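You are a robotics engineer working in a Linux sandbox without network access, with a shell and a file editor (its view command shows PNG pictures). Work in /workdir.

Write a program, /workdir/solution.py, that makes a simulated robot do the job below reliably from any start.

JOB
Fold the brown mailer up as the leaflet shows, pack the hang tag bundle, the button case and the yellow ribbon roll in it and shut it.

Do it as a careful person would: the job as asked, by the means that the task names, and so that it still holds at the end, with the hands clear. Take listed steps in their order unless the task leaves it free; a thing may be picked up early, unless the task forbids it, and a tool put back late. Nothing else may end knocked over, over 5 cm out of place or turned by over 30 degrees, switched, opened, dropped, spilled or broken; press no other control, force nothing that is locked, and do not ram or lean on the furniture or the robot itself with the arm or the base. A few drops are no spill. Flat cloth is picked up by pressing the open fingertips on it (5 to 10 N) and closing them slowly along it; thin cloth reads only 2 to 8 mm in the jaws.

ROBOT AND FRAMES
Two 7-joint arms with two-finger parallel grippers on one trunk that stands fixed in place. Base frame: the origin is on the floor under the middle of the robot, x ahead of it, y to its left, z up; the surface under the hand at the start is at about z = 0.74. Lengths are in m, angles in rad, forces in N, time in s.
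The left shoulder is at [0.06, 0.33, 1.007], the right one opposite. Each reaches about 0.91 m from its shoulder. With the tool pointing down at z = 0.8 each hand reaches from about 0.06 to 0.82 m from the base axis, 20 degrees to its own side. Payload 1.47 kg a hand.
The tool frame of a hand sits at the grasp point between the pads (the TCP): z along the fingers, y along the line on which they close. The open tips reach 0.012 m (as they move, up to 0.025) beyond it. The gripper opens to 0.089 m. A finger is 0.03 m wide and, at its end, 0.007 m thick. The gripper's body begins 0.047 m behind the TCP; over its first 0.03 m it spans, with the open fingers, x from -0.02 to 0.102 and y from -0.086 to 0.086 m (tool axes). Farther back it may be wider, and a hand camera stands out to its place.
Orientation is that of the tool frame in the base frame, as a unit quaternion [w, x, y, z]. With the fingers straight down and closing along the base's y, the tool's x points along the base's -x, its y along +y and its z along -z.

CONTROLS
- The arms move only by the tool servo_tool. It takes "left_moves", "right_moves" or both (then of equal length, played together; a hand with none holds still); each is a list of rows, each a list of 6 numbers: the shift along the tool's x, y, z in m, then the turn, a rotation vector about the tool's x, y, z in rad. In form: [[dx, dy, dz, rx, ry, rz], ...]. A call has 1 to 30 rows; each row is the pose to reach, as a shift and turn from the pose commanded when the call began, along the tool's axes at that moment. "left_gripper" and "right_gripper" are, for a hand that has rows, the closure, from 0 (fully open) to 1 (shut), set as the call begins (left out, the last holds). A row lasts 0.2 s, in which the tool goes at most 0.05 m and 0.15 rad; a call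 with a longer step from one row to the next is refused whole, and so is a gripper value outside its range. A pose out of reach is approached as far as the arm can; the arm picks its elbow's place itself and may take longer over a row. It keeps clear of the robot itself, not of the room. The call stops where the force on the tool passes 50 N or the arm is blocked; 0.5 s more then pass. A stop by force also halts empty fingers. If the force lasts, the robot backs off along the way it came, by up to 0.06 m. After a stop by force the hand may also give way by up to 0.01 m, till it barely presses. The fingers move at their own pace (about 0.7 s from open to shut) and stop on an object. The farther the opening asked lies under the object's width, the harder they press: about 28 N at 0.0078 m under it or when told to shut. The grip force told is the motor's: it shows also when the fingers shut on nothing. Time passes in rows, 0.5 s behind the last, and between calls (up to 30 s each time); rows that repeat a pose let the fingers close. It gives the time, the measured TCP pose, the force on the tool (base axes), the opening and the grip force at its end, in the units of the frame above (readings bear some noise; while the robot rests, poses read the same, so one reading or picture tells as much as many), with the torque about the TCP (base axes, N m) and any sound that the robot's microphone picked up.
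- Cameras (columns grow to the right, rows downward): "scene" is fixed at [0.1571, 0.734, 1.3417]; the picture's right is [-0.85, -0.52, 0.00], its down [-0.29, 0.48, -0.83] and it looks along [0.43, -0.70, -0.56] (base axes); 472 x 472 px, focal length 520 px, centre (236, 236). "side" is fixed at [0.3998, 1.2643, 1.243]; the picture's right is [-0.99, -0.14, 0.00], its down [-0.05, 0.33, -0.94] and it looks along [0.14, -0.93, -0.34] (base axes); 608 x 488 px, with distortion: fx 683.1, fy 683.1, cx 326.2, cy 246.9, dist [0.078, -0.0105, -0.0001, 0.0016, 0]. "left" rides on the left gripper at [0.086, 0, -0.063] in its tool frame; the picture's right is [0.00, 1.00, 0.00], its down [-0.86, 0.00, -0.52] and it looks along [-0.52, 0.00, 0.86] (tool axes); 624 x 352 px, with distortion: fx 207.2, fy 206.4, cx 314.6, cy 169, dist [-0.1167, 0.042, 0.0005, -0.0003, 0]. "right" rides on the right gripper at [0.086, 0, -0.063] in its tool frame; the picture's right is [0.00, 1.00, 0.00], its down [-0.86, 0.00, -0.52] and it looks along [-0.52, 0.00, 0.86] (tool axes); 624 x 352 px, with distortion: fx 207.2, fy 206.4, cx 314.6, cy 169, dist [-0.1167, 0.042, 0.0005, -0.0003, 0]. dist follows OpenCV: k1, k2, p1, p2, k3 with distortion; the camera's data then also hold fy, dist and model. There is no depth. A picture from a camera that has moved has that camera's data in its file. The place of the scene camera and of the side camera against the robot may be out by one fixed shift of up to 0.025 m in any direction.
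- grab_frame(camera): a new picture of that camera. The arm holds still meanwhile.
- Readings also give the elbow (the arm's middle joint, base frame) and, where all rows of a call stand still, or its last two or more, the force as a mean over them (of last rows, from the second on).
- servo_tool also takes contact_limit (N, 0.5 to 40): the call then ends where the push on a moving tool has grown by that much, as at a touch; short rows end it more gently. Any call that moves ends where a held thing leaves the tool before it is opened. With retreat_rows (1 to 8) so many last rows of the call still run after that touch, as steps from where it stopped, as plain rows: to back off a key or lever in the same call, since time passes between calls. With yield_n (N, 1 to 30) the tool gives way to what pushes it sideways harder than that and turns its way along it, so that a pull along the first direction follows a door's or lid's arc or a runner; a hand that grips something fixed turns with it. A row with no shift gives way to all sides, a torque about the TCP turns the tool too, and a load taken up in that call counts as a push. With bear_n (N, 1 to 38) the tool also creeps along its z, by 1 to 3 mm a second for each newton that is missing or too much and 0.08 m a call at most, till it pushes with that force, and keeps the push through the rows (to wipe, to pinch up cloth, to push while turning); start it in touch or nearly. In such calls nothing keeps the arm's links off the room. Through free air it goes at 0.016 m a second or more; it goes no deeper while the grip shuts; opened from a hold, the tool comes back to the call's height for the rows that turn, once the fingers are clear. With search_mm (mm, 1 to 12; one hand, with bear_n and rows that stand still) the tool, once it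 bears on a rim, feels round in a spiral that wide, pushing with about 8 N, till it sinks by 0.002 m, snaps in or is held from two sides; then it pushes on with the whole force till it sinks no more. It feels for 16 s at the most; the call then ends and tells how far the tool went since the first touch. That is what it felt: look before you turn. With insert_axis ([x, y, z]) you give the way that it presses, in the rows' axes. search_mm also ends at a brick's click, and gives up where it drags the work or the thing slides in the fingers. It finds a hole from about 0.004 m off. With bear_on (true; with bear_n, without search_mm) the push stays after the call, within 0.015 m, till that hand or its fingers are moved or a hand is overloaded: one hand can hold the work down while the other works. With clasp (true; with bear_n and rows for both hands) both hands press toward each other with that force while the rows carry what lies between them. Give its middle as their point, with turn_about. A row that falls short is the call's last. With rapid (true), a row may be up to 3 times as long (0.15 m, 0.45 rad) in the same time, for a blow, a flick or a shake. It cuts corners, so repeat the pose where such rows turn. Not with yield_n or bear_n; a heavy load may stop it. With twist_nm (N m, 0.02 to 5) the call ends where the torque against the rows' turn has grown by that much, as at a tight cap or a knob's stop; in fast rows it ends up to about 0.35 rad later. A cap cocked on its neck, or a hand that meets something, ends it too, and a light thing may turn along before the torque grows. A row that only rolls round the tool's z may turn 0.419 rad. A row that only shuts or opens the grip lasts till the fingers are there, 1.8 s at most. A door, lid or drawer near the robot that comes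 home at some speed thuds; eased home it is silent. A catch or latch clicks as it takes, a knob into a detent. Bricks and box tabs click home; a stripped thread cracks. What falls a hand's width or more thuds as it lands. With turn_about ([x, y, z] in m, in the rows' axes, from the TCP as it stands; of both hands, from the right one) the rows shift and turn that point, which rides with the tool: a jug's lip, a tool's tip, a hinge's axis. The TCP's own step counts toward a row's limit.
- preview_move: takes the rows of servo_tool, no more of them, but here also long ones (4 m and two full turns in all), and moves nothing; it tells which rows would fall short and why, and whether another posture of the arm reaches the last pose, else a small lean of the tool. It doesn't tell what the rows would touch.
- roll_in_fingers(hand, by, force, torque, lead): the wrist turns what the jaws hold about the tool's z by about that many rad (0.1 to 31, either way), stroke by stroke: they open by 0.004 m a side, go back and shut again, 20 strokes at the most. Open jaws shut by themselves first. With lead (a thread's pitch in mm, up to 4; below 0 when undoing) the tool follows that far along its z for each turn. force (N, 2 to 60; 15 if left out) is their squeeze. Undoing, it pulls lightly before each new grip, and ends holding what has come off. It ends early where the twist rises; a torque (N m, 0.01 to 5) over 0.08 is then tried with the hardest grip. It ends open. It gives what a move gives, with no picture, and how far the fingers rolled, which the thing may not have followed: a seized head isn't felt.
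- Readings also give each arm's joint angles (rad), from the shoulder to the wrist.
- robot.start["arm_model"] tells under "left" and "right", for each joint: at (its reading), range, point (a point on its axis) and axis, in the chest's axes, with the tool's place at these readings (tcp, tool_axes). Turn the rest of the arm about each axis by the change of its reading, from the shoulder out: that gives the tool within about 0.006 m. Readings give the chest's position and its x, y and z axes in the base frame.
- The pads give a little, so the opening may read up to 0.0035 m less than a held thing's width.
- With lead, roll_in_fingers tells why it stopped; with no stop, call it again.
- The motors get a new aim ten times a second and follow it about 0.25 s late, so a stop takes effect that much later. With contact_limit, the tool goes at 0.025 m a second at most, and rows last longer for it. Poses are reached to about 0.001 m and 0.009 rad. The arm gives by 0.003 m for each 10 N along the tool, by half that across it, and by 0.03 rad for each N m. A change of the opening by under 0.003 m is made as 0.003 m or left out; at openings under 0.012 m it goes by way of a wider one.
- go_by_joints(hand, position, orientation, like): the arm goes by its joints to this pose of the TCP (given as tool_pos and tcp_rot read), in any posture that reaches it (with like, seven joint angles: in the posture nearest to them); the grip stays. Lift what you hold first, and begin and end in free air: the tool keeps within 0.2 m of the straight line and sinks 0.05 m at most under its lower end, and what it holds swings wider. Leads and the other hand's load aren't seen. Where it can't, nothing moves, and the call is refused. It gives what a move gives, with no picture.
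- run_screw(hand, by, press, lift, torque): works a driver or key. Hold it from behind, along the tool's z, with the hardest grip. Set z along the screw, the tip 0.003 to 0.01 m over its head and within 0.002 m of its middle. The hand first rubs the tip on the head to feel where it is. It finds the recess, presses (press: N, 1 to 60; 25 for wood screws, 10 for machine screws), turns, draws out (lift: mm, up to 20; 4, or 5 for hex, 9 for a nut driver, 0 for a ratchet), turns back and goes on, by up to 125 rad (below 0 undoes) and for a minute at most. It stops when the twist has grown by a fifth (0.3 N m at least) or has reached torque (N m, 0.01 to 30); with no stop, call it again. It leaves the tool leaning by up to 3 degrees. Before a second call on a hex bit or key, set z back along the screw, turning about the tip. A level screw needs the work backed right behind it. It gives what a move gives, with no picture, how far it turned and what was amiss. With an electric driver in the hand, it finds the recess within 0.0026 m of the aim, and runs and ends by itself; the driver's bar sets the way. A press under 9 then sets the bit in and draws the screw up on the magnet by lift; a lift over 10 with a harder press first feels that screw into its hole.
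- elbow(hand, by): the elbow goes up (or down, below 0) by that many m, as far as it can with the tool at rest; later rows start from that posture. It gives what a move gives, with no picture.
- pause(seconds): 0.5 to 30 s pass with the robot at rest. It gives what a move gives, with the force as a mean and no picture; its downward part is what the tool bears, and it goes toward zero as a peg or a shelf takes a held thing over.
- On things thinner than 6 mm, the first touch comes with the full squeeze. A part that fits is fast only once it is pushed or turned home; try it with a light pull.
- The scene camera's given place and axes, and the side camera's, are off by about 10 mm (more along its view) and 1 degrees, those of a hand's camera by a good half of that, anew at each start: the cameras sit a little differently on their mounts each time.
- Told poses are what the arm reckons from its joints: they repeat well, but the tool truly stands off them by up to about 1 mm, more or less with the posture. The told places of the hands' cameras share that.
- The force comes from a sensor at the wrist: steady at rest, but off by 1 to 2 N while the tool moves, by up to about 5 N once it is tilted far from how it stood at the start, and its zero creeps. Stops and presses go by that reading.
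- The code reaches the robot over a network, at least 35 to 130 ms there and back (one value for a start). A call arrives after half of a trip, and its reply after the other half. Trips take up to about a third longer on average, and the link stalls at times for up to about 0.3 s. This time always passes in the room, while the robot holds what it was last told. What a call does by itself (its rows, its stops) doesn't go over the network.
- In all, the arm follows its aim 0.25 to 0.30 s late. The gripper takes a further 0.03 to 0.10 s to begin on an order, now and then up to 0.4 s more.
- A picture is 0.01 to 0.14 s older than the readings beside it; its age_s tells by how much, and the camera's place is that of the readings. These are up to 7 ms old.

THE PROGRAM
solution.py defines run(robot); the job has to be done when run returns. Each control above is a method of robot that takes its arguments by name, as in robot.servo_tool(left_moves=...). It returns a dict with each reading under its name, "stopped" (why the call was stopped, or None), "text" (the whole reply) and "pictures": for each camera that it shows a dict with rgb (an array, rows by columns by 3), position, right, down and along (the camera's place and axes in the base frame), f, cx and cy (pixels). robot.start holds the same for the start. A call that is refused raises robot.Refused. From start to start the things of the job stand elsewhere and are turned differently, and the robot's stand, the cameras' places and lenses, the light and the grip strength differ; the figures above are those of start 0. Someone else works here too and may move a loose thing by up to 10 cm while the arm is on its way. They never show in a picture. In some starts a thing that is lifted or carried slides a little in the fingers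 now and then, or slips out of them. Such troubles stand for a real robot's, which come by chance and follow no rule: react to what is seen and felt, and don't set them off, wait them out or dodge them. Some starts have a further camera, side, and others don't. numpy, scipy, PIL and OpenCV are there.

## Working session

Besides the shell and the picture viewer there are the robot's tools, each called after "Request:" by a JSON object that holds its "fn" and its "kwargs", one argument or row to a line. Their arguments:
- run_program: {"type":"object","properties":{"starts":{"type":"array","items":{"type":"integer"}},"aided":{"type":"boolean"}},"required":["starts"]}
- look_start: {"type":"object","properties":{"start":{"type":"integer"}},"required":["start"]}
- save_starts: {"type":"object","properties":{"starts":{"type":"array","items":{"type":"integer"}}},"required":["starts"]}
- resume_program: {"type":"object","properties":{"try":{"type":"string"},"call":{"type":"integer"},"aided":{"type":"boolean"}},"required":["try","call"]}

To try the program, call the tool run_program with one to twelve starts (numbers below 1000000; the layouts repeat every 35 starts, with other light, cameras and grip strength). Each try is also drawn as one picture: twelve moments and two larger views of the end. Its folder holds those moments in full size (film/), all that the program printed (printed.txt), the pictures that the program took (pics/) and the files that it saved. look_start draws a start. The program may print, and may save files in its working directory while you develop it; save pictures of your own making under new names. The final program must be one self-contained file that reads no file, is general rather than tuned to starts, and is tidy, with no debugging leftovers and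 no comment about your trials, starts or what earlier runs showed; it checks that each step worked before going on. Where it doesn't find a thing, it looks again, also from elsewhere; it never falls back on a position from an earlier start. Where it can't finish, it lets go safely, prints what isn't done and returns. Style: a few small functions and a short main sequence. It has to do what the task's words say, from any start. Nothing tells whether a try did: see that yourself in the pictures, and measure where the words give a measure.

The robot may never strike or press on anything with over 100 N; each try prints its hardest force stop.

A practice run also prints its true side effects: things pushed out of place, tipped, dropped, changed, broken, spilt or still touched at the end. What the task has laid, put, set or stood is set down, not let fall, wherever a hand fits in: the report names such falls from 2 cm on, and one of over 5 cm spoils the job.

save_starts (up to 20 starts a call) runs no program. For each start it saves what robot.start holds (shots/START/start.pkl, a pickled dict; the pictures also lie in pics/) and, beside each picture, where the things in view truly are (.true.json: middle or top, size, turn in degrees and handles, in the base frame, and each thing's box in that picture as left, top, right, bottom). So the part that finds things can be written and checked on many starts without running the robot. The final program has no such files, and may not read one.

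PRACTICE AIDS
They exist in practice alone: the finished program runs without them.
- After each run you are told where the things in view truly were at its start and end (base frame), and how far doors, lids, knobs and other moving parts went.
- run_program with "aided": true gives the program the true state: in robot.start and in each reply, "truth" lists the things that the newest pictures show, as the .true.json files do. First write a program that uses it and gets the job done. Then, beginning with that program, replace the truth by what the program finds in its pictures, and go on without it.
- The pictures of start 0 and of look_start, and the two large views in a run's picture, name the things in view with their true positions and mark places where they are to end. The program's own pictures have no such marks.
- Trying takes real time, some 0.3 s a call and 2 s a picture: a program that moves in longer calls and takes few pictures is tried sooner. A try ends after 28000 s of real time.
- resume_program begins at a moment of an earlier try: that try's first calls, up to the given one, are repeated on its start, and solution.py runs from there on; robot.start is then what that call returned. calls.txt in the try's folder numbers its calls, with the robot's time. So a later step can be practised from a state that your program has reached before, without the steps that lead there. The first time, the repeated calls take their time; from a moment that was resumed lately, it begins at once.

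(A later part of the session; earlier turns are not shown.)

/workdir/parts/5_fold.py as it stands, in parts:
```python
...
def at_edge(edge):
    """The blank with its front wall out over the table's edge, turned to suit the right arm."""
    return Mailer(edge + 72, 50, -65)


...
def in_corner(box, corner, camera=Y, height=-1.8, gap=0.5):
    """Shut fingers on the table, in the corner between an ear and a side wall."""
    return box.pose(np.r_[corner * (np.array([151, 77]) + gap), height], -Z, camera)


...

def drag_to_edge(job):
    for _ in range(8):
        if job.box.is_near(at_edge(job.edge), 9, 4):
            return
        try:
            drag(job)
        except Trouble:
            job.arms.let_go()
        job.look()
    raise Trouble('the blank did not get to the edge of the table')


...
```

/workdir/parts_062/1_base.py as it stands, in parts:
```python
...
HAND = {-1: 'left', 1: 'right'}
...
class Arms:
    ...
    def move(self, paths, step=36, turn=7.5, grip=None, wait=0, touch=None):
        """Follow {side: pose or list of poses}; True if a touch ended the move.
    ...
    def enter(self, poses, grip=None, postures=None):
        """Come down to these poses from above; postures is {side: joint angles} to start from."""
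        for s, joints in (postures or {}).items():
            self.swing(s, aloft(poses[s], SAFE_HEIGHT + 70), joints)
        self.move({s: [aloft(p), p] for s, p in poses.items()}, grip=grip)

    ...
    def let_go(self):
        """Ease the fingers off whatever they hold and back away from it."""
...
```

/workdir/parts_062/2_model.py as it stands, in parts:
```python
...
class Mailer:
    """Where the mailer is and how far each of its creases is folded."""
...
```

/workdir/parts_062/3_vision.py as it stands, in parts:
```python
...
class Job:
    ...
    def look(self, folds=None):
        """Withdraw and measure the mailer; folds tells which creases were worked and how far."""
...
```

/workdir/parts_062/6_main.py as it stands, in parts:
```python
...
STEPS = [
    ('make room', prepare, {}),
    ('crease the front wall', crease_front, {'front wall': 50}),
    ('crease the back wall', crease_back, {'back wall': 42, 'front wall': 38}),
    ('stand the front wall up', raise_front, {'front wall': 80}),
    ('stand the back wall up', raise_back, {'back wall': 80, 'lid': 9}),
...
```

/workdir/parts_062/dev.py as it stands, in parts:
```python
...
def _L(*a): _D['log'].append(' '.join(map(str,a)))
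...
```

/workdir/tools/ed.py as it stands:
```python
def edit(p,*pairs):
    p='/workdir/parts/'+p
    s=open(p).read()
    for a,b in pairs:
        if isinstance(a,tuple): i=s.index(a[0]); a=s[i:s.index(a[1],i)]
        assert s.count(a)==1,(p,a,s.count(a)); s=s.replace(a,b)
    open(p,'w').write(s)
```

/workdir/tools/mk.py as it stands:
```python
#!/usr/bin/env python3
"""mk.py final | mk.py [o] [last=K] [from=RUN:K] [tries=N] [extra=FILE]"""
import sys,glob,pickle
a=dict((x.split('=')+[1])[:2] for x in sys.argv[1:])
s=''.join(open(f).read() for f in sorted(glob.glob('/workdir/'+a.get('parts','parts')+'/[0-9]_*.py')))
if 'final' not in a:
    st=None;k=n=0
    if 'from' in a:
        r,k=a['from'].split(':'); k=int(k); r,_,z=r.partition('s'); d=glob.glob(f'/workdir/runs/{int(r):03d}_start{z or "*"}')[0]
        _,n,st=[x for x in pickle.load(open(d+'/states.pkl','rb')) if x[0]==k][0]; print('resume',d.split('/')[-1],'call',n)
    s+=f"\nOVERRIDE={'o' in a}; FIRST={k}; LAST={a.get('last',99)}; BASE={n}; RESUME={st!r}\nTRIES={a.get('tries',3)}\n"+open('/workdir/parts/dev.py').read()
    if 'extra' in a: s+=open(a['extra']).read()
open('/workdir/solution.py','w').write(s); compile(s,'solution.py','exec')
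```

```bash
cd /workdir; python3 tools/mk.py final; cut -c1-900 runs/064_start251/log.txt | grep -v swing | head -24; ls runs/064_start251/film
```

```text
== 1 x after call 76 clock 156.8 real 0
  look (324,47,-69) o0.98 err[-1.   0.8]0.5 
#82 drag_to_edge:815 l[-160   85   24]F[ 0.  -0.2 -0.1]w0 r[160 -85  24]F[-0.3  0.7  0.4]w0 m[1 1]y-0t0 
#83 drag_to_edge:816 l[-160   84    4]F[ 0.1 -0.1  0.1]w0 r[159 -86   4]F[-0.1  0.8  0.4]w0 m[1 1]y-0t0 
#84 drag_to_edge:817 l[-153   78    0]F[-2.4  1.5  5.1]w0 r[152 -78   0]F[ 2.9 -1.9  6.5]w0 m[1 1]y-0t0 
   ! servo_tool stopped in row 3 (left hand): the force on the tool passed its limit at 50 N (the readings are from after the stop); the commanded pose is now the measured one
  #85 TROUBLE a move was cut short: stopped in row 3 (left hand): the force on the tool passed its limit at 50 N (the readings are from after the stop); the commanded pose is now the measured one
#85 drag_to_edge:818 l[-140   86    0]F[ 0.1 -0.   0.3]w0 r[164 -70   0]F[0.1 0.9 0.8]w0 m[12  9]y-0t0 
{'text': "clock: 171.0\nleft_tool_pos: [0.3543, 0.208, 0.7649]\nleft_tcp_rot: [-0.003, 0.983, 0.183, -0.001]\nleft_wrist_force: [0.0, -0.1, 0.3]\nleft_moment: [0.03, 0.01, 0.01]\nleft_gripper_width: 0.0\nleft_grasp_force: 19.6\nleft_joint angles: [0.628, -0.028, -0.239, 2.791, -0.024, 0.382, 0.782]\nleft_elbow: [0.1021, 0.3149, 1.3012]\nright_tool_pos: [0.3181, -0.1311, 0.7644]\nright_tcp_rot: [-0.001, 0.983, 0.184, -0.003]\nright_wrist_force: [0.9, 0.2, 0.8]\nright_moment: [-0.01, 0.11, 0.01]\nright_gripper_width: 0.0\nright_grasp_force: 19.3\nright_joint angles: [0.599, -0.005, 0.058, 2.765, 0.01, 0.387, 0.278]\nright_elbow: [0.0999, -0.2989, 1.3]\nleft joints allow a turn about the tool's z of: [3.84, -2.269]\nright joints allow a turn about the tool's z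 of: [2.793, -3.316]\nchest position: [0.0004, -0.0002, 1.0071]\nchest axes: [[1.0, 0.0, -0.0002], [0.0, 1.0, 0.0002], [0.0002, -0.00
#86 let_go:254 l[-141   87    0]F[-3.1  1.5  2.8]w16 r[164 -71   0]F[ 1.5 -2.7  4. ]w16 m[12  9]y-1t0 
#87 let_go:257 l[-139   86   69]F[ 0.2 -0.2  0.2]w16 r[163 -70  69]F[-0.2  0.4 -0.1]w16 m[11  9]y-1t0 
  look (334,41,-70) o0.98 err[-1.9  0.5]0.1 
#95 drag_to_edge:815 l[-160   85   23]F[ 0.2  0.  -0.2]w0 r[159 -86  24]F[0. 0. 0.]w0 m[1 2]y-0t0 
#96 drag_to_edge:816 l[-159   85    3]F[ 0.2 -0.4  0. ]w0 r[159 -85   4]F[-0.2  0.4 -0.1]w0 m[1 2]y-0t0 
#97 drag_to_edge:817 l[-151   78    0]F[-3.5  1.3  5.8]w0 r[152 -78   0]F[ 2.1 -2.8  7. ]w0 m[1 2]y-0t0 
   ! servo_tool stopped in row 7 (left hand): the force on the tool passed its limit at 50 N (the readings are from after the stop); the commanded pose is now the measured one
  #98 TROUBLE a move was cut short: stopped in row 7 (left hand): the force on the tool passed its limit at 50 N (the readings are from after the stop); the commanded pose is now the measured one
#98 drag_to_edge:818 l[-114  102    0]F[0.4 0.1 0.1]w0 r[189 -53   0]F[-0.3 -0.5  2.4]w0 m[38 25]y0t0 
{'text': "clock: 195.3\nleft_tool_pos: [0.3909, 0.1828, 0.7645]\nleft_tcp_rot: [-0.002, 0.985, 0.175, -0.001]\nleft_wrist_force: [0.2, -0.3, 0.1]\nleft_moment: [0.08, 0.03, 0.02]\nleft_gripper_width: 0.0\nleft_grasp_force: 19.5\nleft_joint angles: [0.621, 0.091, -0.195, 2.639, 0.038, 0.417, 0.745]\nleft_elbow: [0.1289, 0.2928, 1.294]\nright_tool_pos: [0.3498, -0.1554, 0.7643]\nright_tcp_rot: [0.0, 0.984, 0.176, -0.001]\nright_wrist_force: [-0.6, 0.1, 2.4]\nright_moment: [0.07, 0.1, 0.01]\nright_gripper_width: 0.0\nright_grasp_force: 16.4\nright_joint angles: [0.688, 0.028, -0.143, 2.723, 0.012, 0.391, 0.178]\nright_elbow: [0.1109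, -0.298, 1.2981]\nleft joints allow a turn about the tool's z of: [3.84, -2.269]\nright joints allow a turn about the tool's z of: [2.793, -3.142]\nchest position: [0.0003, -0.0002, 1.0071]\nchest axes: [[1.0, 0.0, -0.0001], [0.0, 1.0, 0.0001], [0.0001, -0.0001,
#99 let_go:254 l[-116  104    0]F[-2.9  1.6  2.7]w16 r[188 -53   0]F[ 0.  -1.6  5. ]w17 m[38 25]y-1t0 
#100 let_go:257 l[-114  103   70]F[ 0.1 -0.4 -0.3]w16 r[188 -53  69]F[-0.2  0.7  0. ]w16 m[40 25]y-0t0 
  look (370,12,-70) o0.98 err[-1.   0.4]0.3 
#107 drag_to_edge:815 l[-160   85   24]F[ 0.2 -0.2  0.3]w0 r[158 -85  24]F[-0.2  0.6  0.3]w0 m[1 1]y-0t0 
#108 drag_to_edge:816 l[-160   85    4]F[ 0.  -0.5 -0.1]w0 r[159 -85   4]F[-0.1  0.5  0.1]w0 m[1 1]y-0t0 
00_0s.png
01_22s.png
02_34s.png
03_56s.png
04_74s.png
05_87s.png
06_104s.png
07_118s.png
08_145s.png
09_175s.png
10_204s.png
11_233s.png
```

```bash
cd /workdir/tools; cat > /tmp/x251.py <<'E'

RESUME['box']=(324,47,-69,RESUME['box'][3]); BASE=76
def _stroke(job,h,step,out=(384,5,-69),home=(324,47,-69),corner=np.array((1,-1)),cam=Y):
    arms=job.arms; b=job.box; a=np.array([*b.place[:2],b.yaw])
    way=[Mailer(*p) for p in [*np.linspace(a,out,4),*np.linspace(out,home,4)[1:]]]
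    def cage(box,**place): return {s:in_corner(box,s*corner,cam,**{'height':h,**place}) for s in HAND}
    _L('--- h',h,'step',step)
    try:
        arms.move(cage(way[0],height=24,gap=8),grip={-1:0,1:0}) if arms.aim[1][0][2]<100 else arms.enter(cage(way[0],height=24,gap=8),grip={-1:0,1:0})
        arms.move(cage(way[0],height=4,gap=8),step=4,touch=5)
        arms.move({s:[cage(way[0],gap=8)[s],cage(way[0])[s]] for s in HAND},step=3)
        arms.move({s:[cage(box)[s] for box in way[1:]] for s in HAND},step=step)
        arms.move(cage(way[-1],height=2,gap=4)); job.box=way[-1]
    except Trouble:
        arms.let_go()
    job.look()
def _x(job):
    job.look()
    for h,step in ((-1.0,13),(-1.8,13),(-1.0,13),(-0.3,13),(-1.8,13),(-1.0,13),(-0.3,13),(-1.8,7),(0.3,13),(-2.4,13),(-1.4,13)):
        _stroke(job,h,step)
STEPS[1]=('x',_x,{})
E
python3 mk.py from=63s251:1 last=1 tries=1 extra=/tmp/x251.py
```

```text
resume 063_start251 call 47
```

Request:
{"fn": "resume_program", "kwargs": {
  "try": "062_start251",
  "call": 76,
  "aided": true
}}

```text
start 251: the program ran to its end; ended at 419 s after 142 calls; force stops 7, the hardest at 50 N; side effects: none; picture: runs/065_start251/film.png
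truly, at the start (base frame, m): brown mailer middle [0.547, 0.14, 0.741], turned 163.0 degrees; hang tag bundle middle [0.343, -0.192, 0.748], turned -73.0 degrees; brown mailer inside top [0.546, 0.136, 0.743], turned 163.0 degrees; button case middle [0.548, 0.436, 0.748], turned -148.0 degrees; yellow ribbon roll middle [0.562, -0.33, 0.748], turned 95.0 degrees; brown mailer right front ear middle [0.463, 0.259, 0.741], turned to -0.0 degrees (shut 90.0, open 0.0); brown mailer right outer wall middle [0.428, 0.177, 0.741], turned to -0.0 degrees (shut 90.0, open 0.0); brown mailer right wall top middle [0.395, 0.187, 0.741], turned to 0.0 degrees (shut 90.0, open 0.0); brown mailer right inner wall middle [0.362, 0.197, 0.741], turned to 0.0 degrees (shut 90.0, open 0.0); brown mailer tuck flap middle [0.469, -0.113, 0.741], turned to -0.0 degrees (shut 90.0, open 0.0); brown mailer right lid wing middle [0.393, -0.001, 0.741], turned to 0.0 degrees (shut 90.0, open 0.0); brown mailer front wall middle [0.574, 0.226, 0.741], turned to 0.0 degrees (shut 90.0, open 0.0); brown mailer right back ear middle [0.41, 0.089, 0.741], turned to 0.0 degrees (shut 90.0, open 0.0); brown mailer lid middle [0.494, -0.032, 0.741], turned to -0.0 degrees (shut 90.0, open 0.0); brown mailer back wall middle [0.52, 0.053, 0.741], turned to -0.0 degrees (shut 90.0, open 0.0); brown mailer left lid wing middle [0.594, -0.063, 0.741], turned to 0.0 degrees (shut 90.0, open 0.0)
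truly, at the end (base frame, m): brown mailer middle [0.356, 0.018, 0.742], turned -68.0 degrees; hang tag bundle middle [0.367, -0.394, 0.748], turned -73.0 degrees; brown mailer inside top [0.36, 0.019, 0.743], turned -68.0 degrees; button case middle [0.548, 0.436, 0.748], turned -148.0 degrees; yellow ribbon roll middle [0.496, -0.391, 0.748], turned 95.0 degrees; brown mailer left back ear middle [0.396, 0.159, 0.742], turned to 1.3 degrees (shut 90.0, open 0.0); brown mailer right wall top middle [0.416, -0.131, 0.742], turned to -0.1 degrees (shut 90.0, open 0.0); brown mailer right outer wall middle [0.403, -0.098, 0.742], turned to 0.0 degrees (shut 90.0, open 0.0); brown mailer right inner wall middle [0.429, -0.163, 0.742], turned to 0.2 degrees (shut 90.0, open 0.0); brown mailer left lid wing middle [0.484, 0.182, 0.742], turned to 0.0 degrees (shut 90.0, open 0.0); brown mailer right back ear middle [0.482, -0.057, 0.742], turned to 0.0 degrees (shut 90.0, open 0.0); brown mailer right front ear middle [0.317, -0.123, 0.742], turned to 0.0 degrees (shut 90.0, open 0.0); brown mailer back wall middle [0.441, 0.051, 0.742], turned to -0.0 degrees (shut 90.0, open 0.0); brown mailer left outer wall middle [0.31, 0.134, 0.742], turned to -0.0 degrees (shut 90.0, open 0.0); brown mailer left wall top middle [0.297, 0.166, 0.742], turned to 0.1 degrees (shut 90.0, open 0.0); brown mailer lid middle [0.523, 0.084, 0.742], turned to 0.0 degrees (shut 90.0, open 0.0)
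truly, parts that move: brown mailer right front ear turns from 90 (shut) to 0 (open) degrees: -0 at the start, -0.1 to 0.3 on the way, 0 at the end; brown mailer right outer wall turns from 90 (shut) to 0 (open) degrees: -0 at the start, -0 to -0 on the way, 0 at the end; brown mailer right wall top turns from 90 (shut) to 0 (open) degrees: 0 at the start, -0.2 to 0 on the way, -0.1 at the end; brown mailer right inner wall turns from 90 (shut) to 0 (open) degrees: 0 at the start, 0 to 0.2 on the way, 0.2 at the end; brown mailer tuck flap turns from 90 (shut) to 0 (open) degrees: -0 at the start, -0 to -0 on the way, -0 at the end; brown mailer right lid wing turns from 90 (shut) to 0 (open) degrees: 0 at the start, 0 to 0 on the way, 0 at the end; brown mailer front wall turns from 90 (shut) to 0 (open) degrees: 0 at the start, -0.1 to 0.1 on the way, 0 at the end; brown mailer right back ear turns from 90 (shut) to 0 (open) degrees: 0 at the start, 0 to 0 on the way, 0 at the end
  #85 TROUBLE a move was cut short: stopped in row 4 (left hand): the force on the tool passed its limit at 50 N (the readings are from after the stop); the commanded pose is now the measured one
  #98 TROUBLE a move was cut short: stopped in row 4 (left hand): the force on the tool passed its limit at 50 N (the readings are from after the stop); the commanded pose is now the measured one
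  #122 TROUBLE a move was cut short: stopped in row 5 (left hand): the force on the tool passed its limit at 50 N (the readings are from after the stop); the commanded pose is now the measured one
  #146 TROUBLE a move was cut short: stopped in row 4 (left hand): the force on the tool passed its limit at 50 N (the readings are from after the stop); the commanded pose is now the measured one
  #170 TROUBLE a move was cut short: stopped in row 9 (left hand): the force on the tool passed its limit at 50 N (the readings are from after the stop); the commanded pose is now the measured one
  #194 TROUBLE a move was cut short: stopped in row 4 (left hand): the force on the tool passed its limit at 50 N (the readings are from after the stop); the commanded pose is now the measured one
  #207 TROUBLE a move was cut short: stopped in row 3 (left hand): the force on the tool passed its limit at 50 N (the readings are from after the stop); the commanded pose is now the measured one
The mailer is folded, packed and shut.
```

```bash
cd /workdir; python3 tools/mk.py final; d=$(ls -d runs/*_start251 | tail -1); grep -v -E 'swing|let_go|TROUBLE| 2[345]\]F| [345]\]F.* [345]\]F' $d/log.txt | cut -c1-130 | sed 's/_stroke:[0-9]*//'
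```

```text
== 1 x after call 76 clock 156.8 real 0
  look (324,47,-69) o0.98 err[-1.   0.7]0.5 
--- h -1.0 step 13
#84  l[-152   77    0]F[-1.2  0.7  3.8]w0 r[152 -78   0]F[ 1.8 -0.7  3.8]w0 m[0 1]y-0t0 
   ! servo_tool stopped in row 4 (left hand): the force on the tool passed its limit at 50 N (the readings are from after the stop
#85  l[-137   87    0]F[-0.2 -0.2  0.8]w0 r[166 -68   0]F[-0.5  0.2  0.2]w0 m[15  9]y-0t0 
  look (337,34,-69) o0.98 err[-0.7  0.7]0.4 
--- h -1.8 step 13
#97  l[-152   78    0]F[-2.7  1.7  5.4]w0 r[152 -78   0]F[ 2.5 -2.9  8.2]w0 m[1 0]y-0t0 
   ! servo_tool stopped in row 4 (left hand): the force on the tool passed its limit at 50 N (the readings are from after the stop
#98  l[-140   86    0]F[-0.1  0.1  0.1]w0 r[164 -69   0]F[0.1 0.7 0.3]w0 m[12  9]y0t0 
  look (349,24,-69) o0.98 err[-1.6  0.5]0.2 
--- h -1.0 step 13
#109  l[-152   79    0]F[-1.6  0.9  2.9]w0 r[152 -77   0]F[ 2.1 -0.2  3.4]w0 m[1 1]y-0t0 
#110  l[-182   63    0]F[1.5 0.6 2.7]w0 r[120 -92   0]F[1.9 1.  3.4]w0 m[-30 -13]y-0t0 
#111  l[-186   66    2]F[-0.1 -0.3  0.1]w0 r[124 -95   2]F[-0.1  0.5 -0.2]w0 m[-31 -13]y-0t0 
  look (325,48,-69) o0.98 err[-1.4 -0.1]0.3 
--- h -0.3 step 13
#121  l[-152   78    0]F[ 0.1 -0.1 -0.1]w0 r[151 -77   0]F[ 0.8 -1.4  5.1]w0 m[0 1]y-0t0 
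   ! servo_tool stopped in row 5 (left hand): the force on the tool passed its limit at 50 N (the readings are from after the stop
#122  l[-123   97    0]F[1.1 0.3 0.4]w0 r[182 -58   0]F[ 0.1  0.6 -0.2]w0 m[29 19]y0t0 
  look (352,25,-69) o0.98 err[-1.1  1. ]0.3 
--- h -1.8 step 13
#133  l[-152   79    0]F[-2.3  1.2  6.1]w0 r[150 -79   0]F[ 1.3 -1.3  3.8]w0 m[-1  1]y-1t0 
#134  l[-180   60    0]F[1.7 1.9 5.6]w0 r[120 -96   0]F[2.5 1.6 2.8]w0 m[-30 -17]y-1t0 
#135  l[-185   63    2]F[ 0.1  0.1 -0.2]w0 r[ 123 -100    3]F[-0.3  0.   0.2]w0 m[-31 -18]y-1t0 
  look (323,47,-70) o0.98 err[-0.8  0.4]0.1 
--- h -1.0 step 13
#145  l[-151   78    0]F[-1.9  1.6  2.8]w0 r[151 -78   0]F[0.3 0.1 0.4]w0 m[0 1]y-0t0 
   ! servo_tool stopped in row 4 (left hand): the force on the tool passed its limit at 50 N (the readings are from after the stop
#146  l[-135   90    0]F[ 0.4 -0.5  2.1]w0 r[168 -65   0]F[-0.4  0.1 -0.3]w0 m[17 12]y-0t0 
  look (339,34,-70) o0.98 err[-1.5  0.5]0.3 
--- h -0.3 step 13
#157  l[-151   77    0]F[-0.  -0.1  0. ]w0 r[151 -78   0]F[0.  0.4 0.7]w0 m[0 1]y-0t0 
#158  l[-169   65    0]F[1.4 0.7 2.8]w0 r[135 -87   0]F[0.  0.6 0.1]w0 m[-17  -9]y1t0 
#159  l[-173   68    2]F[ 0.2 -0.2 -0.3]w0 r[139 -89   2]F[-0.2  0.6  0.2]w0 m[-17  -9]y1t0 
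  look (324,48,-69) o0.98 err[-1.   0.9]0.3 
--- h -1.8 step 7
#169  l[-150   79    0]F[-2.9  1.4  5.5]w0 r[152 -79   0]F[ 3.1 -2.3  7. ]w0 m[0 1]y-0t0 
   ! servo_tool stopped in row 9 (left hand): the force on the tool passed its limit at 50 N (the readings are from after the stop
#170  l[-113  103    0]F[-0.6 -0.1  0.4]w0 r[189 -55   0]F[ 1.4 -0.5  2.1]w0 m[38 24]y-0t0 
  look (360,19,-69) o0.98 err[-1.4  0.9]0.2 
--- h 0.3 step 13
#181  l[-152   77    0]F[ 0.2  0.  -0.3]w0 r[150 -77   0]F[0.1 0.2 0.2]w0 m[-1  1]y-0t0 
#182  l[-192   53    0]F[ 0.  -0.2  0.2]w0 r[112 -98   3]F[2.8 2.1 7. ]w0 m[-22 -13]y2t0 
#183  l[-195   57    2]F[ 0.1 -0.3 -0.1]w0 r[ 114 -103    3]F[-1.5  1.3  3.5]w0 m[-20 -16]y2t0 
  look (337,33,-67) o0.98 err[-1.5  0.7]0.3 
--- h -2.4 step 13
#193  l[-152   78    0]F[-2.5  1.8  5.6]w0 r[152 -78   0]F[ 3.4 -2.1  7.1]w0 m[0 2]y-0t0 
   ! servo_tool stopped in row 4 (left hand): the force on the tool passed its limit at 50 N (the readings are from after the stop
#194  l[-139   88    0]F[-0.1 -0.2  1.5]w0 r[163 -69   0]F[-0.2  0.8  0.3]w0 m[12  9]y-0t0 
  look (348,23,-68) o0.98 err[-1.6  0.5]0.1 
--- h -1.4 step 13
#206  l[-152   77    0]F[-1.5  0.7  3. ]w0 r[152 -78   0]F[ 3.1 -3.3  7.6]w0 m[1 1]y-0t0 
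   ! servo_tool stopped in row 3 (left hand): the force on the tool passed its limit at 50 N (the readings are from after the stop
#207  l[-146   82    0]F[-1.1  0.1  0.1]w0 r[156 -73   0]F[0.7 0.2 0.4]w0 m[5 5]y-0t0 
  look (355,18,-68) o0.98 err[-0.9  0.2]0.3 
  look (355,18,-68) o0.98 err[-0.8  0.3]0.3 
end real 434
```

```bash
cd /workdir/tools; python3 - <<'E'
from ed import edit
edit('5_fold.py',("at_edge(job.edge), 9, 4)","at_edge(job.edge), 16, 6)"),
("""def drag_to_edge(job):
""","""def drag_to_edge(job):
    \"\"\"Bring the blank to the table's edge, in as many strokes as it takes.\"\"\"
"""))
E
cat > /tmp/x251.py <<'E'

RESUME['box']=(324,47,-69,RESUME['box'][3]); BASE=76
E
python3 mk.py from=63s251:1 last=5 tries=3 extra=/tmp/x251.py
```

```text
resume 063_start251 call 47
```

Request:
{"fn": "resume_program", "kwargs": {
  "try": "062_start251",
  "call": 76,
  "aided": true
}}

```text
start 251: the program ran to its end; ended at 413 s after 103 calls; force stops 0; side effects: none; picture: runs/066_start251/film.png
truly, at the start (base frame, m): brown mailer middle [0.547, 0.14, 0.741], turned 163.0 degrees; hang tag bundle middle [0.343, -0.192, 0.748], turned -73.0 degrees; brown mailer inside top [0.546, 0.136, 0.743], turned 163.0 degrees; button case middle [0.548, 0.436, 0.748], turned -148.0 degrees; yellow ribbon roll middle [0.562, -0.33, 0.748], turned 95.0 degrees; brown mailer right front ear middle [0.463, 0.259, 0.741], turned to -0.0 degrees (shut 90.0, open 0.0); brown mailer right outer wall middle [0.428, 0.177, 0.741], turned to -0.0 degrees (shut 90.0, open 0.0); brown mailer right wall top middle [0.395, 0.187, 0.741], turned to 0.0 degrees (shut 90.0, open 0.0); brown mailer right inner wall middle [0.362, 0.197, 0.741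], turned to 0.0 degrees (shut 90.0, open 0.0); brown mailer tuck flap middle [0.469, -0.113, 0.741], turned to -0.0 degrees (shut 90.0, open 0.0); brown mailer right lid wing middle [0.393, -0.001, 0.741], turned to 0.0 degrees (shut 90.0, open 0.0); brown mailer front wall middle [0.574, 0.226, 0.741], turned to 0.0 degrees (shut 90.0, open 0.0); brown mailer right back ear middle [0.41, 0.089, 0.741], turned to 0.0 degrees (shut 90.0, open 0.0); brown mailer lid middle [0.494, -0.032, 0.741], turned to -0.0 degrees (shut 90.0, open 0.0); brown mailer back wall middle [0.52, 0.053, 0.741], turned to -0.0 degrees (shut 90.0, open 0.0); brown mailer left lid wing middle [0.594, -0.063, 0.741], turned to 0.0 degrees (shut 90.0, open 0.0)
truly, at the end (base frame, m): brown mailer middle [0.503, 0.025, 0.742], turned -89.0 degrees; hang tag bundle middle [0.367, -0.394, 0.748], turned -73.0 degrees; brown mailer inside top [0.507, 0.025, 0.743], turned -89.0 degrees; button case middle [0.548, 0.436, 0.748], turned -148.0 degrees; yellow ribbon roll middle [0.496, -0.391, 0.748], turned 95.0 degrees; brown mailer tuck flap middle [0.604, 0.025, 0.942], turned to 1.3 degrees (shut 90.0, open 0.0); brown mailer left lid wing middle [0.59, 0.131, 0.859], turned to -0.0 degrees (shut 90.0, open 0.0); brown mailer right lid wing middle [0.592, -0.08, 0.859], turned to 0.0 degrees (shut 90.0, open 0.0); brown mailer lid middle [0.591, 0.025, 0.858], turned to 8.4 degrees (shut 90.0, open 0.0); brown mailer right front ear middle [0.464, -0.066, 0.777], turned to 88.5 degrees (shut 90.0, open 0.0); brown mailer right back ear middle [0.547, -0.067, 0.778], turned to 86.4 degrees (shut 90.0, open 0.0); brown mailer left front ear middle [0.436, 0.14, 0.771], turned to -0.9 degrees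 (shut 90.0, open 0.0); brown mailer left back ear middle [0.571, 0.141, 0.77], turned to -1.2 degrees (shut 90.0, open 0.0); brown mailer right outer wall middle [0.504, -0.1, 0.742], turned to 0.1 degrees (shut 90.0, open 0.0); brown mailer right wall top middle [0.505, -0.135, 0.742], turned to -0.6 degrees (shut 90.0, open 0.0); brown mailer left outer wall middle [0.502, 0.15, 0.742], turned to 0.0 degrees (shut 90.0, open 0.0)
truly, parts that move: brown mailer right front ear turns from 90 (shut) to 0 (open) degrees: -0 at the start, -4.9 to 149.9 on the way, 88.5 at the end; brown mailer right outer wall turns from 90 (shut) to 0 (open) degrees: -0 at the start, -0 to 0.5 on the way, 0.1 at the end; brown mailer right wall top turns from 90 (shut) to 0 (open) degrees: 0 at the start, -0.6 to 0 on the way, -0.6 at the end; brown mailer right inner wall turns from 90 (shut) to 0 (open) degrees: 0 at the start, 0 to 0.7 on the way, 0.5 at the end; brown mailer tuck flap turns from 90 (shut) to 0 (open) degrees: -0 at the start, -0 to 2.1 on the way, 1.3 at the end; brown mailer right lid wing turns from 90 (shut) to 0 (open) degrees: 0 at the start, 0 to 0 on the way, 0 at the end; brown mailer front wall turns from 90 (shut) to 0 (open) degrees: 0 at the start, 0 to 137.1 on the way, 77.6 at the end; brown mailer right back ear turns from 90 (shut) to 0 (open) degrees: 0 at the start, -3.5 to 147 on the way, 86.4 at the end
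The mailer is folded, packed and shut.
```

```bash
cd /workdir; python3 tools/mk.py final; d=$(ls -d runs/*_start251 | tail -1); grep -E 'look|==|!| J' $d/log.txt | cut -c1-170
```

```text
== 1 crease the front wall after call 76 clock 156.8 real 0
  look (328,47,-69) o0.98 err[-1.1  0.6]0.4 
== 2 crease the back wall after call 91 clock 194.8 real 58
  look (325,41,-74) o0.98 err[-1.6 -0.1]0.4 B42/42
== 3 stand the front wall up after call 110 clock 238.2 real 147
  look (326,41,-74) o0.98 err[-1.5 -0.2]0.4 
== 4 stand the back wall up after call 127 clock 284.2 real 239
   ! servo_tool stopped in row 3 (right hand): the held thing left the tool; the commanded pose is now the measured one
  look (327,41,-74) o0.97 err[-1.4 -0.2]0.4 lid12/10 B78/80
== 5 fold the right ears in after call 145 clock 332.2 real 334
  look (499,25,-90) o0.97 err[-1.1  1. ]0.1 
   ! servo_tool stopped in row 3 (left hand): the held thing left the tool; the commanded pose is now the measured one
  look (502,25,-89) o0.97 err[-1.3 -0. ]0.2 eRF92/88 eRB89/86
```

```bash
cd /workdir; cmp <(cat parts/[0-9]_*.py) solution.py && echo final build; awk 'length>120' solution.py; diff /tmp/sol_old.py solution.py | grep -c '^[<>]'
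```

```text
final build
65
```

Request:
{"fn": "run_program", "kwargs": {
  "starts": [603,646,685,727,763,799,835,873,909,920,964,1002]
}}

```text
start 603: the program ran to its end; ended at 1028 s after 432 calls; force stops 0; side effects: none; picture: runs/067_start603/film.png
truly, at the start (base frame, m): brown mailer middle [0.445, 0.094, 0.741], turned -72.0 degrees; hang tag bundle middle [0.573, -0.177, 0.748], turned 56.0 degrees; brown mailer inside top [0.449, 0.095, 0.743], turned -72.0 degrees; button case middle [0.484, 0.356, 0.748], turned 85.0 degrees; yellow ribbon roll middle [0.41, -0.174, 0.748], turned -130.0 degrees; brown mailer right inner wall middle [0.505, -0.091, 0.741], turned to 0.0 degrees (shut 90.0, open 0.0); brown mailer right wall top middle [0.495, -0.058, 0.741], turned to 0.0 degrees (shut 90.0, open 0.0); brown mailer right outer wall middle [0.484, -0.025, 0.741], turned to -0.0 degrees (shut 90.0, open 0.0); brown mailer right front ear middle [0.397, -0.044, 0.741], turned to -0.0 degrees (shut 90.0, open 0.0); brown mailer right back ear middle [0.566, 0.011, 0.741], turned to 0.0 degrees (shut 90.0, open 0.0); brown mailer front wall middle [0.359, 0.066, 0.741], turned to 0.0 degrees (shut 90.0, open 0.0); brown mailer right lid wing middle [0.649, 0.05, 0.741], turned to 0.0 degrees (shut 90.0, open 0.0); brown mailer back wall middle [0.531, 0.122, 0.741], turned to -0.0 degrees (shut 90.0, open 0.0); brown mailer left wall top middle [0.396, 0.246, 0.741], turned to 0.0 degrees (shut 90.0, open 0.0); brown mailer left inner wall middle [0.385, 0.278, 0.741], turned to 0.0 degrees (shut 90.0, open 0.0); brown mailer left outer wall middle [0.406, 0.213, 0.741], turned to -0.0 degrees (shut 90.0, open 0.0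)
truly, at the end (base frame, m): brown mailer middle [0.517, 0.024, 0.741], turned -89.0 degrees; hang tag bundle middle [0.516, 0.023, 0.751], turned -178.0 degrees; brown mailer inside top [0.521, 0.024, 0.743], turned -89.0 degrees; button case middle [0.525, 0.022, 0.767], turned 2.0 degrees; yellow ribbon roll middle [0.52, 0.023, 0.784], turned -13.0 degrees; brown mailer left wall top middle [0.515, 0.114, 0.804], turned to 94.9 degrees (shut 90.0, open 0.0); brown mailer right wall top middle [0.518, -0.067, 0.804], turned to 94.8 degrees (shut 90.0, open 0.0); brown mailer left lid wing middle [0.515, 0.106, 0.78], turned to 88.0 degrees (shut 90.0, open 0.0); brown mailer right lid wing middle [0.519, -0.059, 0.78], turned to 88.0 degrees (shut 90.0, open 0.0); brown mailer lid middle [0.517, 0.024, 0.803], turned to 90.4 degrees (shut 90.0, open 0.0); brown mailer left outer wall middle [0.515, 0.117, 0.773], turned to 89.6 degrees (shut 90.0, open 0.0); brown mailer right outer wall middle [0.519, -0.07, 0.773], turned to 89.6 degrees (shut 90.0, open 0.0); brown mailer left inner wall middle [0.515, 0.111, 0.773], turned to 85.5 degrees (shut 90.0, open 0.0); brown mailer right inner wall middle [0.518, -0.063, 0.773], turned to 85.5 degrees (shut 90.0, open 0.0); brown mailer left front ear middle [0.482, 0.113, 0.772], turned to 89.5 degrees (shut 90.0, open 0.0); brown mailer right front ear middle [0.485, -0.067, 0.772], turned to 89.5 degrees (shut 90.0, open 0.0)
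truly, parts that move: brown mailer right inner wall turns from 90 (shut) to 0 (open) degrees: 0 at the start, 0 to 108.6 on the way, 85.5 at the end; brown mailer right wall top turns from 90 (shut) to 0 (open) degrees: 0 at the start, -0.6 to 94.9 on the way, 94.8 at the end; brown mailer right outer wall turns from 90 (shut) to 0 (open) degrees: -0 at the start, -0 to 90.4 on the way, 89.6 at the end; brown mailer right front ear turns from 90 (shut) to 0 (open) degrees: -0 at the start, -6.2 to 145.9 on the way, 89.5 at the end; brown mailer right back ear turns from 90 (shut) to 0 (open) degrees: 0 at the start, -3.9 to 145.8 on the way, 89.5 at the end; brown mailer front wall turns from 90 (shut) to 0 (open) degrees: 0 at the start, 0 to 137.8 on the way, 89.1 at the end; brown mailer right lid wing turns from 90 (shut) to 0 (open) degrees: 0 at the start, -0.3 to 93.7 on the way, 88 at the end; brown mailer back wall turns from 90 (shut) to 0 (open) degrees: -0 at the start, -0.7 to 91.7 on the way, 91.2 at the end
The mailer is folded, packed and shut.

start 646: the program ran to its end; ended at 903 s after 392 calls; force stops 0; side effects: none; picture: runs/067_start646/film.png
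truly, at the start (base frame, m): brown mailer middle [0.549, -0.023, 0.741], turned -74.0 degrees; hang tag bundle middle [0.757, -0.37, 0.748], turned -51.0 degrees; brown mailer inside top [0.553, -0.022, 0.743], turned -74.0 degrees; button case middle [0.704, 0.373, 0.748], turned -82.0 degrees; yellow ribbon roll middle [0.533, -0.42, 0.748], turned 37.0 degrees; brown mailer left front ear middle [0.43, 0.063, 0.741], turned to -0.0 degrees (shut 90.0, open 0.0); brown mailer left wall top middle [0.504, 0.13, 0.741], turned to 0.0 degrees (shut 90.0, open 0.0); brown mailer left outer wall middle [0.513, 0.097, 0.741], turned to -0.0 degrees (shut 90.0, open 0.0); brown mailer left inner wall middle [0.494, 0.163, 0.741], turned to 0.0 degrees (shut 90.0, open 0.0); brown mailer right front ear middle [0.496, -0.16, 0.741], turned to -0.0 degrees (shut 90.0, open 0.0); brown mailer left back ear middle [0.601, 0.113, 0.741], turned to 0.0 degrees (shut 90.0, open 0.0); brown mailer front wall middle [0.462, -0.049, 0.741], turned to 0.0 degrees (shut 90.0, open 0.0); brown mailer right wall top middle [0.594, -0.177, 0.741], turned to 0.0 degrees (shut 90.0, open 0.0); brown mailer right outer wall middle [0.584, -0.143, 0.741], turned to -0.0 degrees (shut 90.0, open 0.0); brown mailer back wall middle [0.636, 0.003, 0.741], turned to -0.0 degrees (shut 90.0, open 0.0); brown mailer right inner wall middle [0.604, -0.209, 0.741], turned to 0.0 degrees (shut 90.0, open 0.0)
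truly, at the end (base frame, m): brown mailer middle [0.506, 0.02, 0.741], turned -94.0 degrees; hang tag bundle middle [0.517, 0.017, 0.751], turned -4.0 degrees; brown mailer inside top [0.51, 0.019, 0.743], turned -94.0 degrees; button case middle [0.514, 0.017, 0.767], turned 176.0 degrees; yellow ribbon roll middle [0.513, 0.018, 0.784], turned 119.0 degrees; brown mailer right wall top middle [0.5, -0.07, 0.804], turned to 92.3 degrees (shut 90.0, open 0.0); brown mailer left wall top middle [0.512, 0.11, 0.804], turned to 94.8 degrees (shut 90.0, open 0.0); brown mailer left lid wing middle [0.512, 0.102, 0.78], turned to 88.0 degrees (shut 90.0, open 0.0); brown mailer right lid wing middle [0.501, -0.063, 0.78], turned to 89.0 degrees (shut 90.0, open 0.0); brown mailer lid middle [0.506, 0.02, 0.803], turned to 90.4 degrees (shut 90.0, open 0.0); brown mailer right outer wall middle [0.5, -0.074, 0.773], turned to 89.6 degrees (shut 90.0, open 0.0); brown mailer left outer wall middle [0.512, 0.113, 0.773], turned to 89.6 degrees (shut 90.0, open 0.0); brown mailer right inner wall middle [0.5, -0.067, 0.773], turned to 87.1 degrees (shut 90.0, open 0.0); brown mailer left inner wall middle [0.512, 0.106, 0.773], turned to 85.4 degrees (shut 90.0, open 0.0); brown mailer left front ear middle [0.479, 0.112, 0.772], turned to 89.5 degrees (shut 90.0, open 0.0); brown mailer right back ear middle [0.532, -0.073, 0.771], turned to 89.5 degrees (shut 90.0, open 0.0)
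truly, parts that move: brown mailer left front ear turns from 90 (shut) to 0 (open) degrees: -0 at the start, -6.1 to 157.2 on the way, 89.5 at the end; brown mailer left wall top turns from 90 (shut) to 0 (open) degrees: 0 at the start, -0.5 to 99.4 on the way, 94.8 at the end; brown mailer left outer wall turns from 90 (shut) to 0 (open) degrees: -0 at the start, -0.1 to 90.4 on the way, 89.6 at the end; brown mailer left inner wall turns from 90 (shut) to 0 (open) degrees: 0 at the start, 0 to 108 on the way, 85.4 at the end; brown mailer right front ear turns from 90 (shut) to 0 (open) degrees: -0 at the start, -6.1 to 146.8 on the way, 89.5 at the end; brown mailer left back ear turns from 90 (shut) to 0 (open) degrees: 0 at the start, -1.2 to 150.9 on the way, 89.5 at the end; brown mailer front wall turns from 90 (shut) to 0 (open) degrees: 0 at the start, 0 to 137.8 on the way, 89.2 at the end; brown mailer right wall top turns from 90 (shut) to 0 (open) degrees: 0 at the start, -0.5 to 94 on the way, 92.3 at the end
The mailer is folded, packed and shut.

start 685: the program ran to its end; ended at 945 s after 411 calls; force stops 0; side effects: none; picture: runs/067_start685/film.png
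truly, at the start (base frame, m): brown mailer middle [0.411, -0.049, 0.741], turned -81.0 degrees; hang tag bundle middle [0.566, -0.227, 0.748], turned -160.0 degrees; brown mailer inside top [0.415, -0.048, 0.743], turned -81.0 degrees; button case middle [0.542, 0.292, 0.748], turned -127.0 degrees; yellow ribbon roll middle [0.422, -0.402, 0.748], turned -149.0 degrees; brown mailer left back ear middle [0.481, 0.08, 0.741], turned to 0.0 degrees (shut 90.0, open 0.0); brown mailer left lid wing middle [0.573, 0.083, 0.741], turned to 0.0 degrees (shut 90.0, open 0.0); brown mailer left outer wall middle [0.392, 0.074, 0.741], turned to -0.0 degrees (shut 90.0, open 0.0); brown mailer left wall top middle [0.386, 0.109, 0.741], turned to 0.0 degrees (shut 90.0, open 0.0); brown mailer left inner wall middle [0.381, 0.143, 0.741], turned to 0.0 degrees (shut 90.0, open 0.0); brown mailer back wall middle [0.501, -0.035, 0.741], turned to -0.0 degrees (shut 90.0, open 0.0); brown mailer lid middle [0.588, -0.021, 0.741], turned to -0.0 degrees (shut 90.0, open 0.0); brown mailer left front ear middle [0.305, 0.052, 0.741], turned to -0.0 degrees (shut 90.0, open 0.0); brown mailer right inner wall middle [0.441, -0.241, 0.741], turned to 0.0 degrees (shut 90.0, open 0.0); brown mailer right wall top middle [0.436, -0.207, 0.741], turned to 0.0 degrees (shut 90.0, open 0.0); brown mailer right outer wall middle [0.431, -0.173, 0.741], turned to -0.0 degrees (shut 90.0, open 0.0)
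truly, at the end (base frame, m): brown mailer middle [0.512, 0.015, 0.741], turned -93.0 degrees; hang tag bundle middle [0.523, 0.013, 0.751], turned -3.0 degrees; brown mailer inside top [0.516, 0.015, 0.743], turned -93.0 degrees; button case middle [0.52, 0.012, 0.767], turned -3.0 degrees; yellow ribbon roll middle [0.517, 0.014, 0.784], turned -61.0 degrees; brown mailer left wall top middle [0.518, 0.105, 0.804], turned to 94.9 degrees (shut 90.0, open 0.0); brown mailer right wall top middle [0.507, -0.075, 0.804], turned to 92.4 degrees (shut 90.0, open 0.0); brown mailer left lid wing middle [0.517, 0.098, 0.78], turned to 88.0 degrees (shut 90.0, open 0.0); brown mailer right lid wing middle [0.508, -0.067, 0.78], turned to 89.0 degrees (shut 90.0, open 0.0); brown mailer lid middle [0.513, 0.015, 0.803], turned to 90.0 degrees (shut 90.0, open 0.0); brown mailer left outer wall middle [0.518, 0.109, 0.773], turned to 89.6 degrees (shut 90.0, open 0.0); brown mailer right outer wall middle [0.507, -0.078, 0.773], turned to 89.6 degrees (shut 90.0, open 0.0); brown mailer right inner wall middle [0.507, -0.071, 0.773], turned to 87.0 degrees (shut 90.0, open 0.0); brown mailer left inner wall middle [0.518, 0.102, 0.773], turned to 85.4 degrees (shut 90.0, open 0.0); brown mailer left front ear middle [0.485, 0.107, 0.772], turned to 89.5 degrees (shut 90.0, open 0.0); brown mailer right back ear middle [0.539, -0.076, 0.771], turned to 89.5 degrees (shut 90.0, open 0.0)
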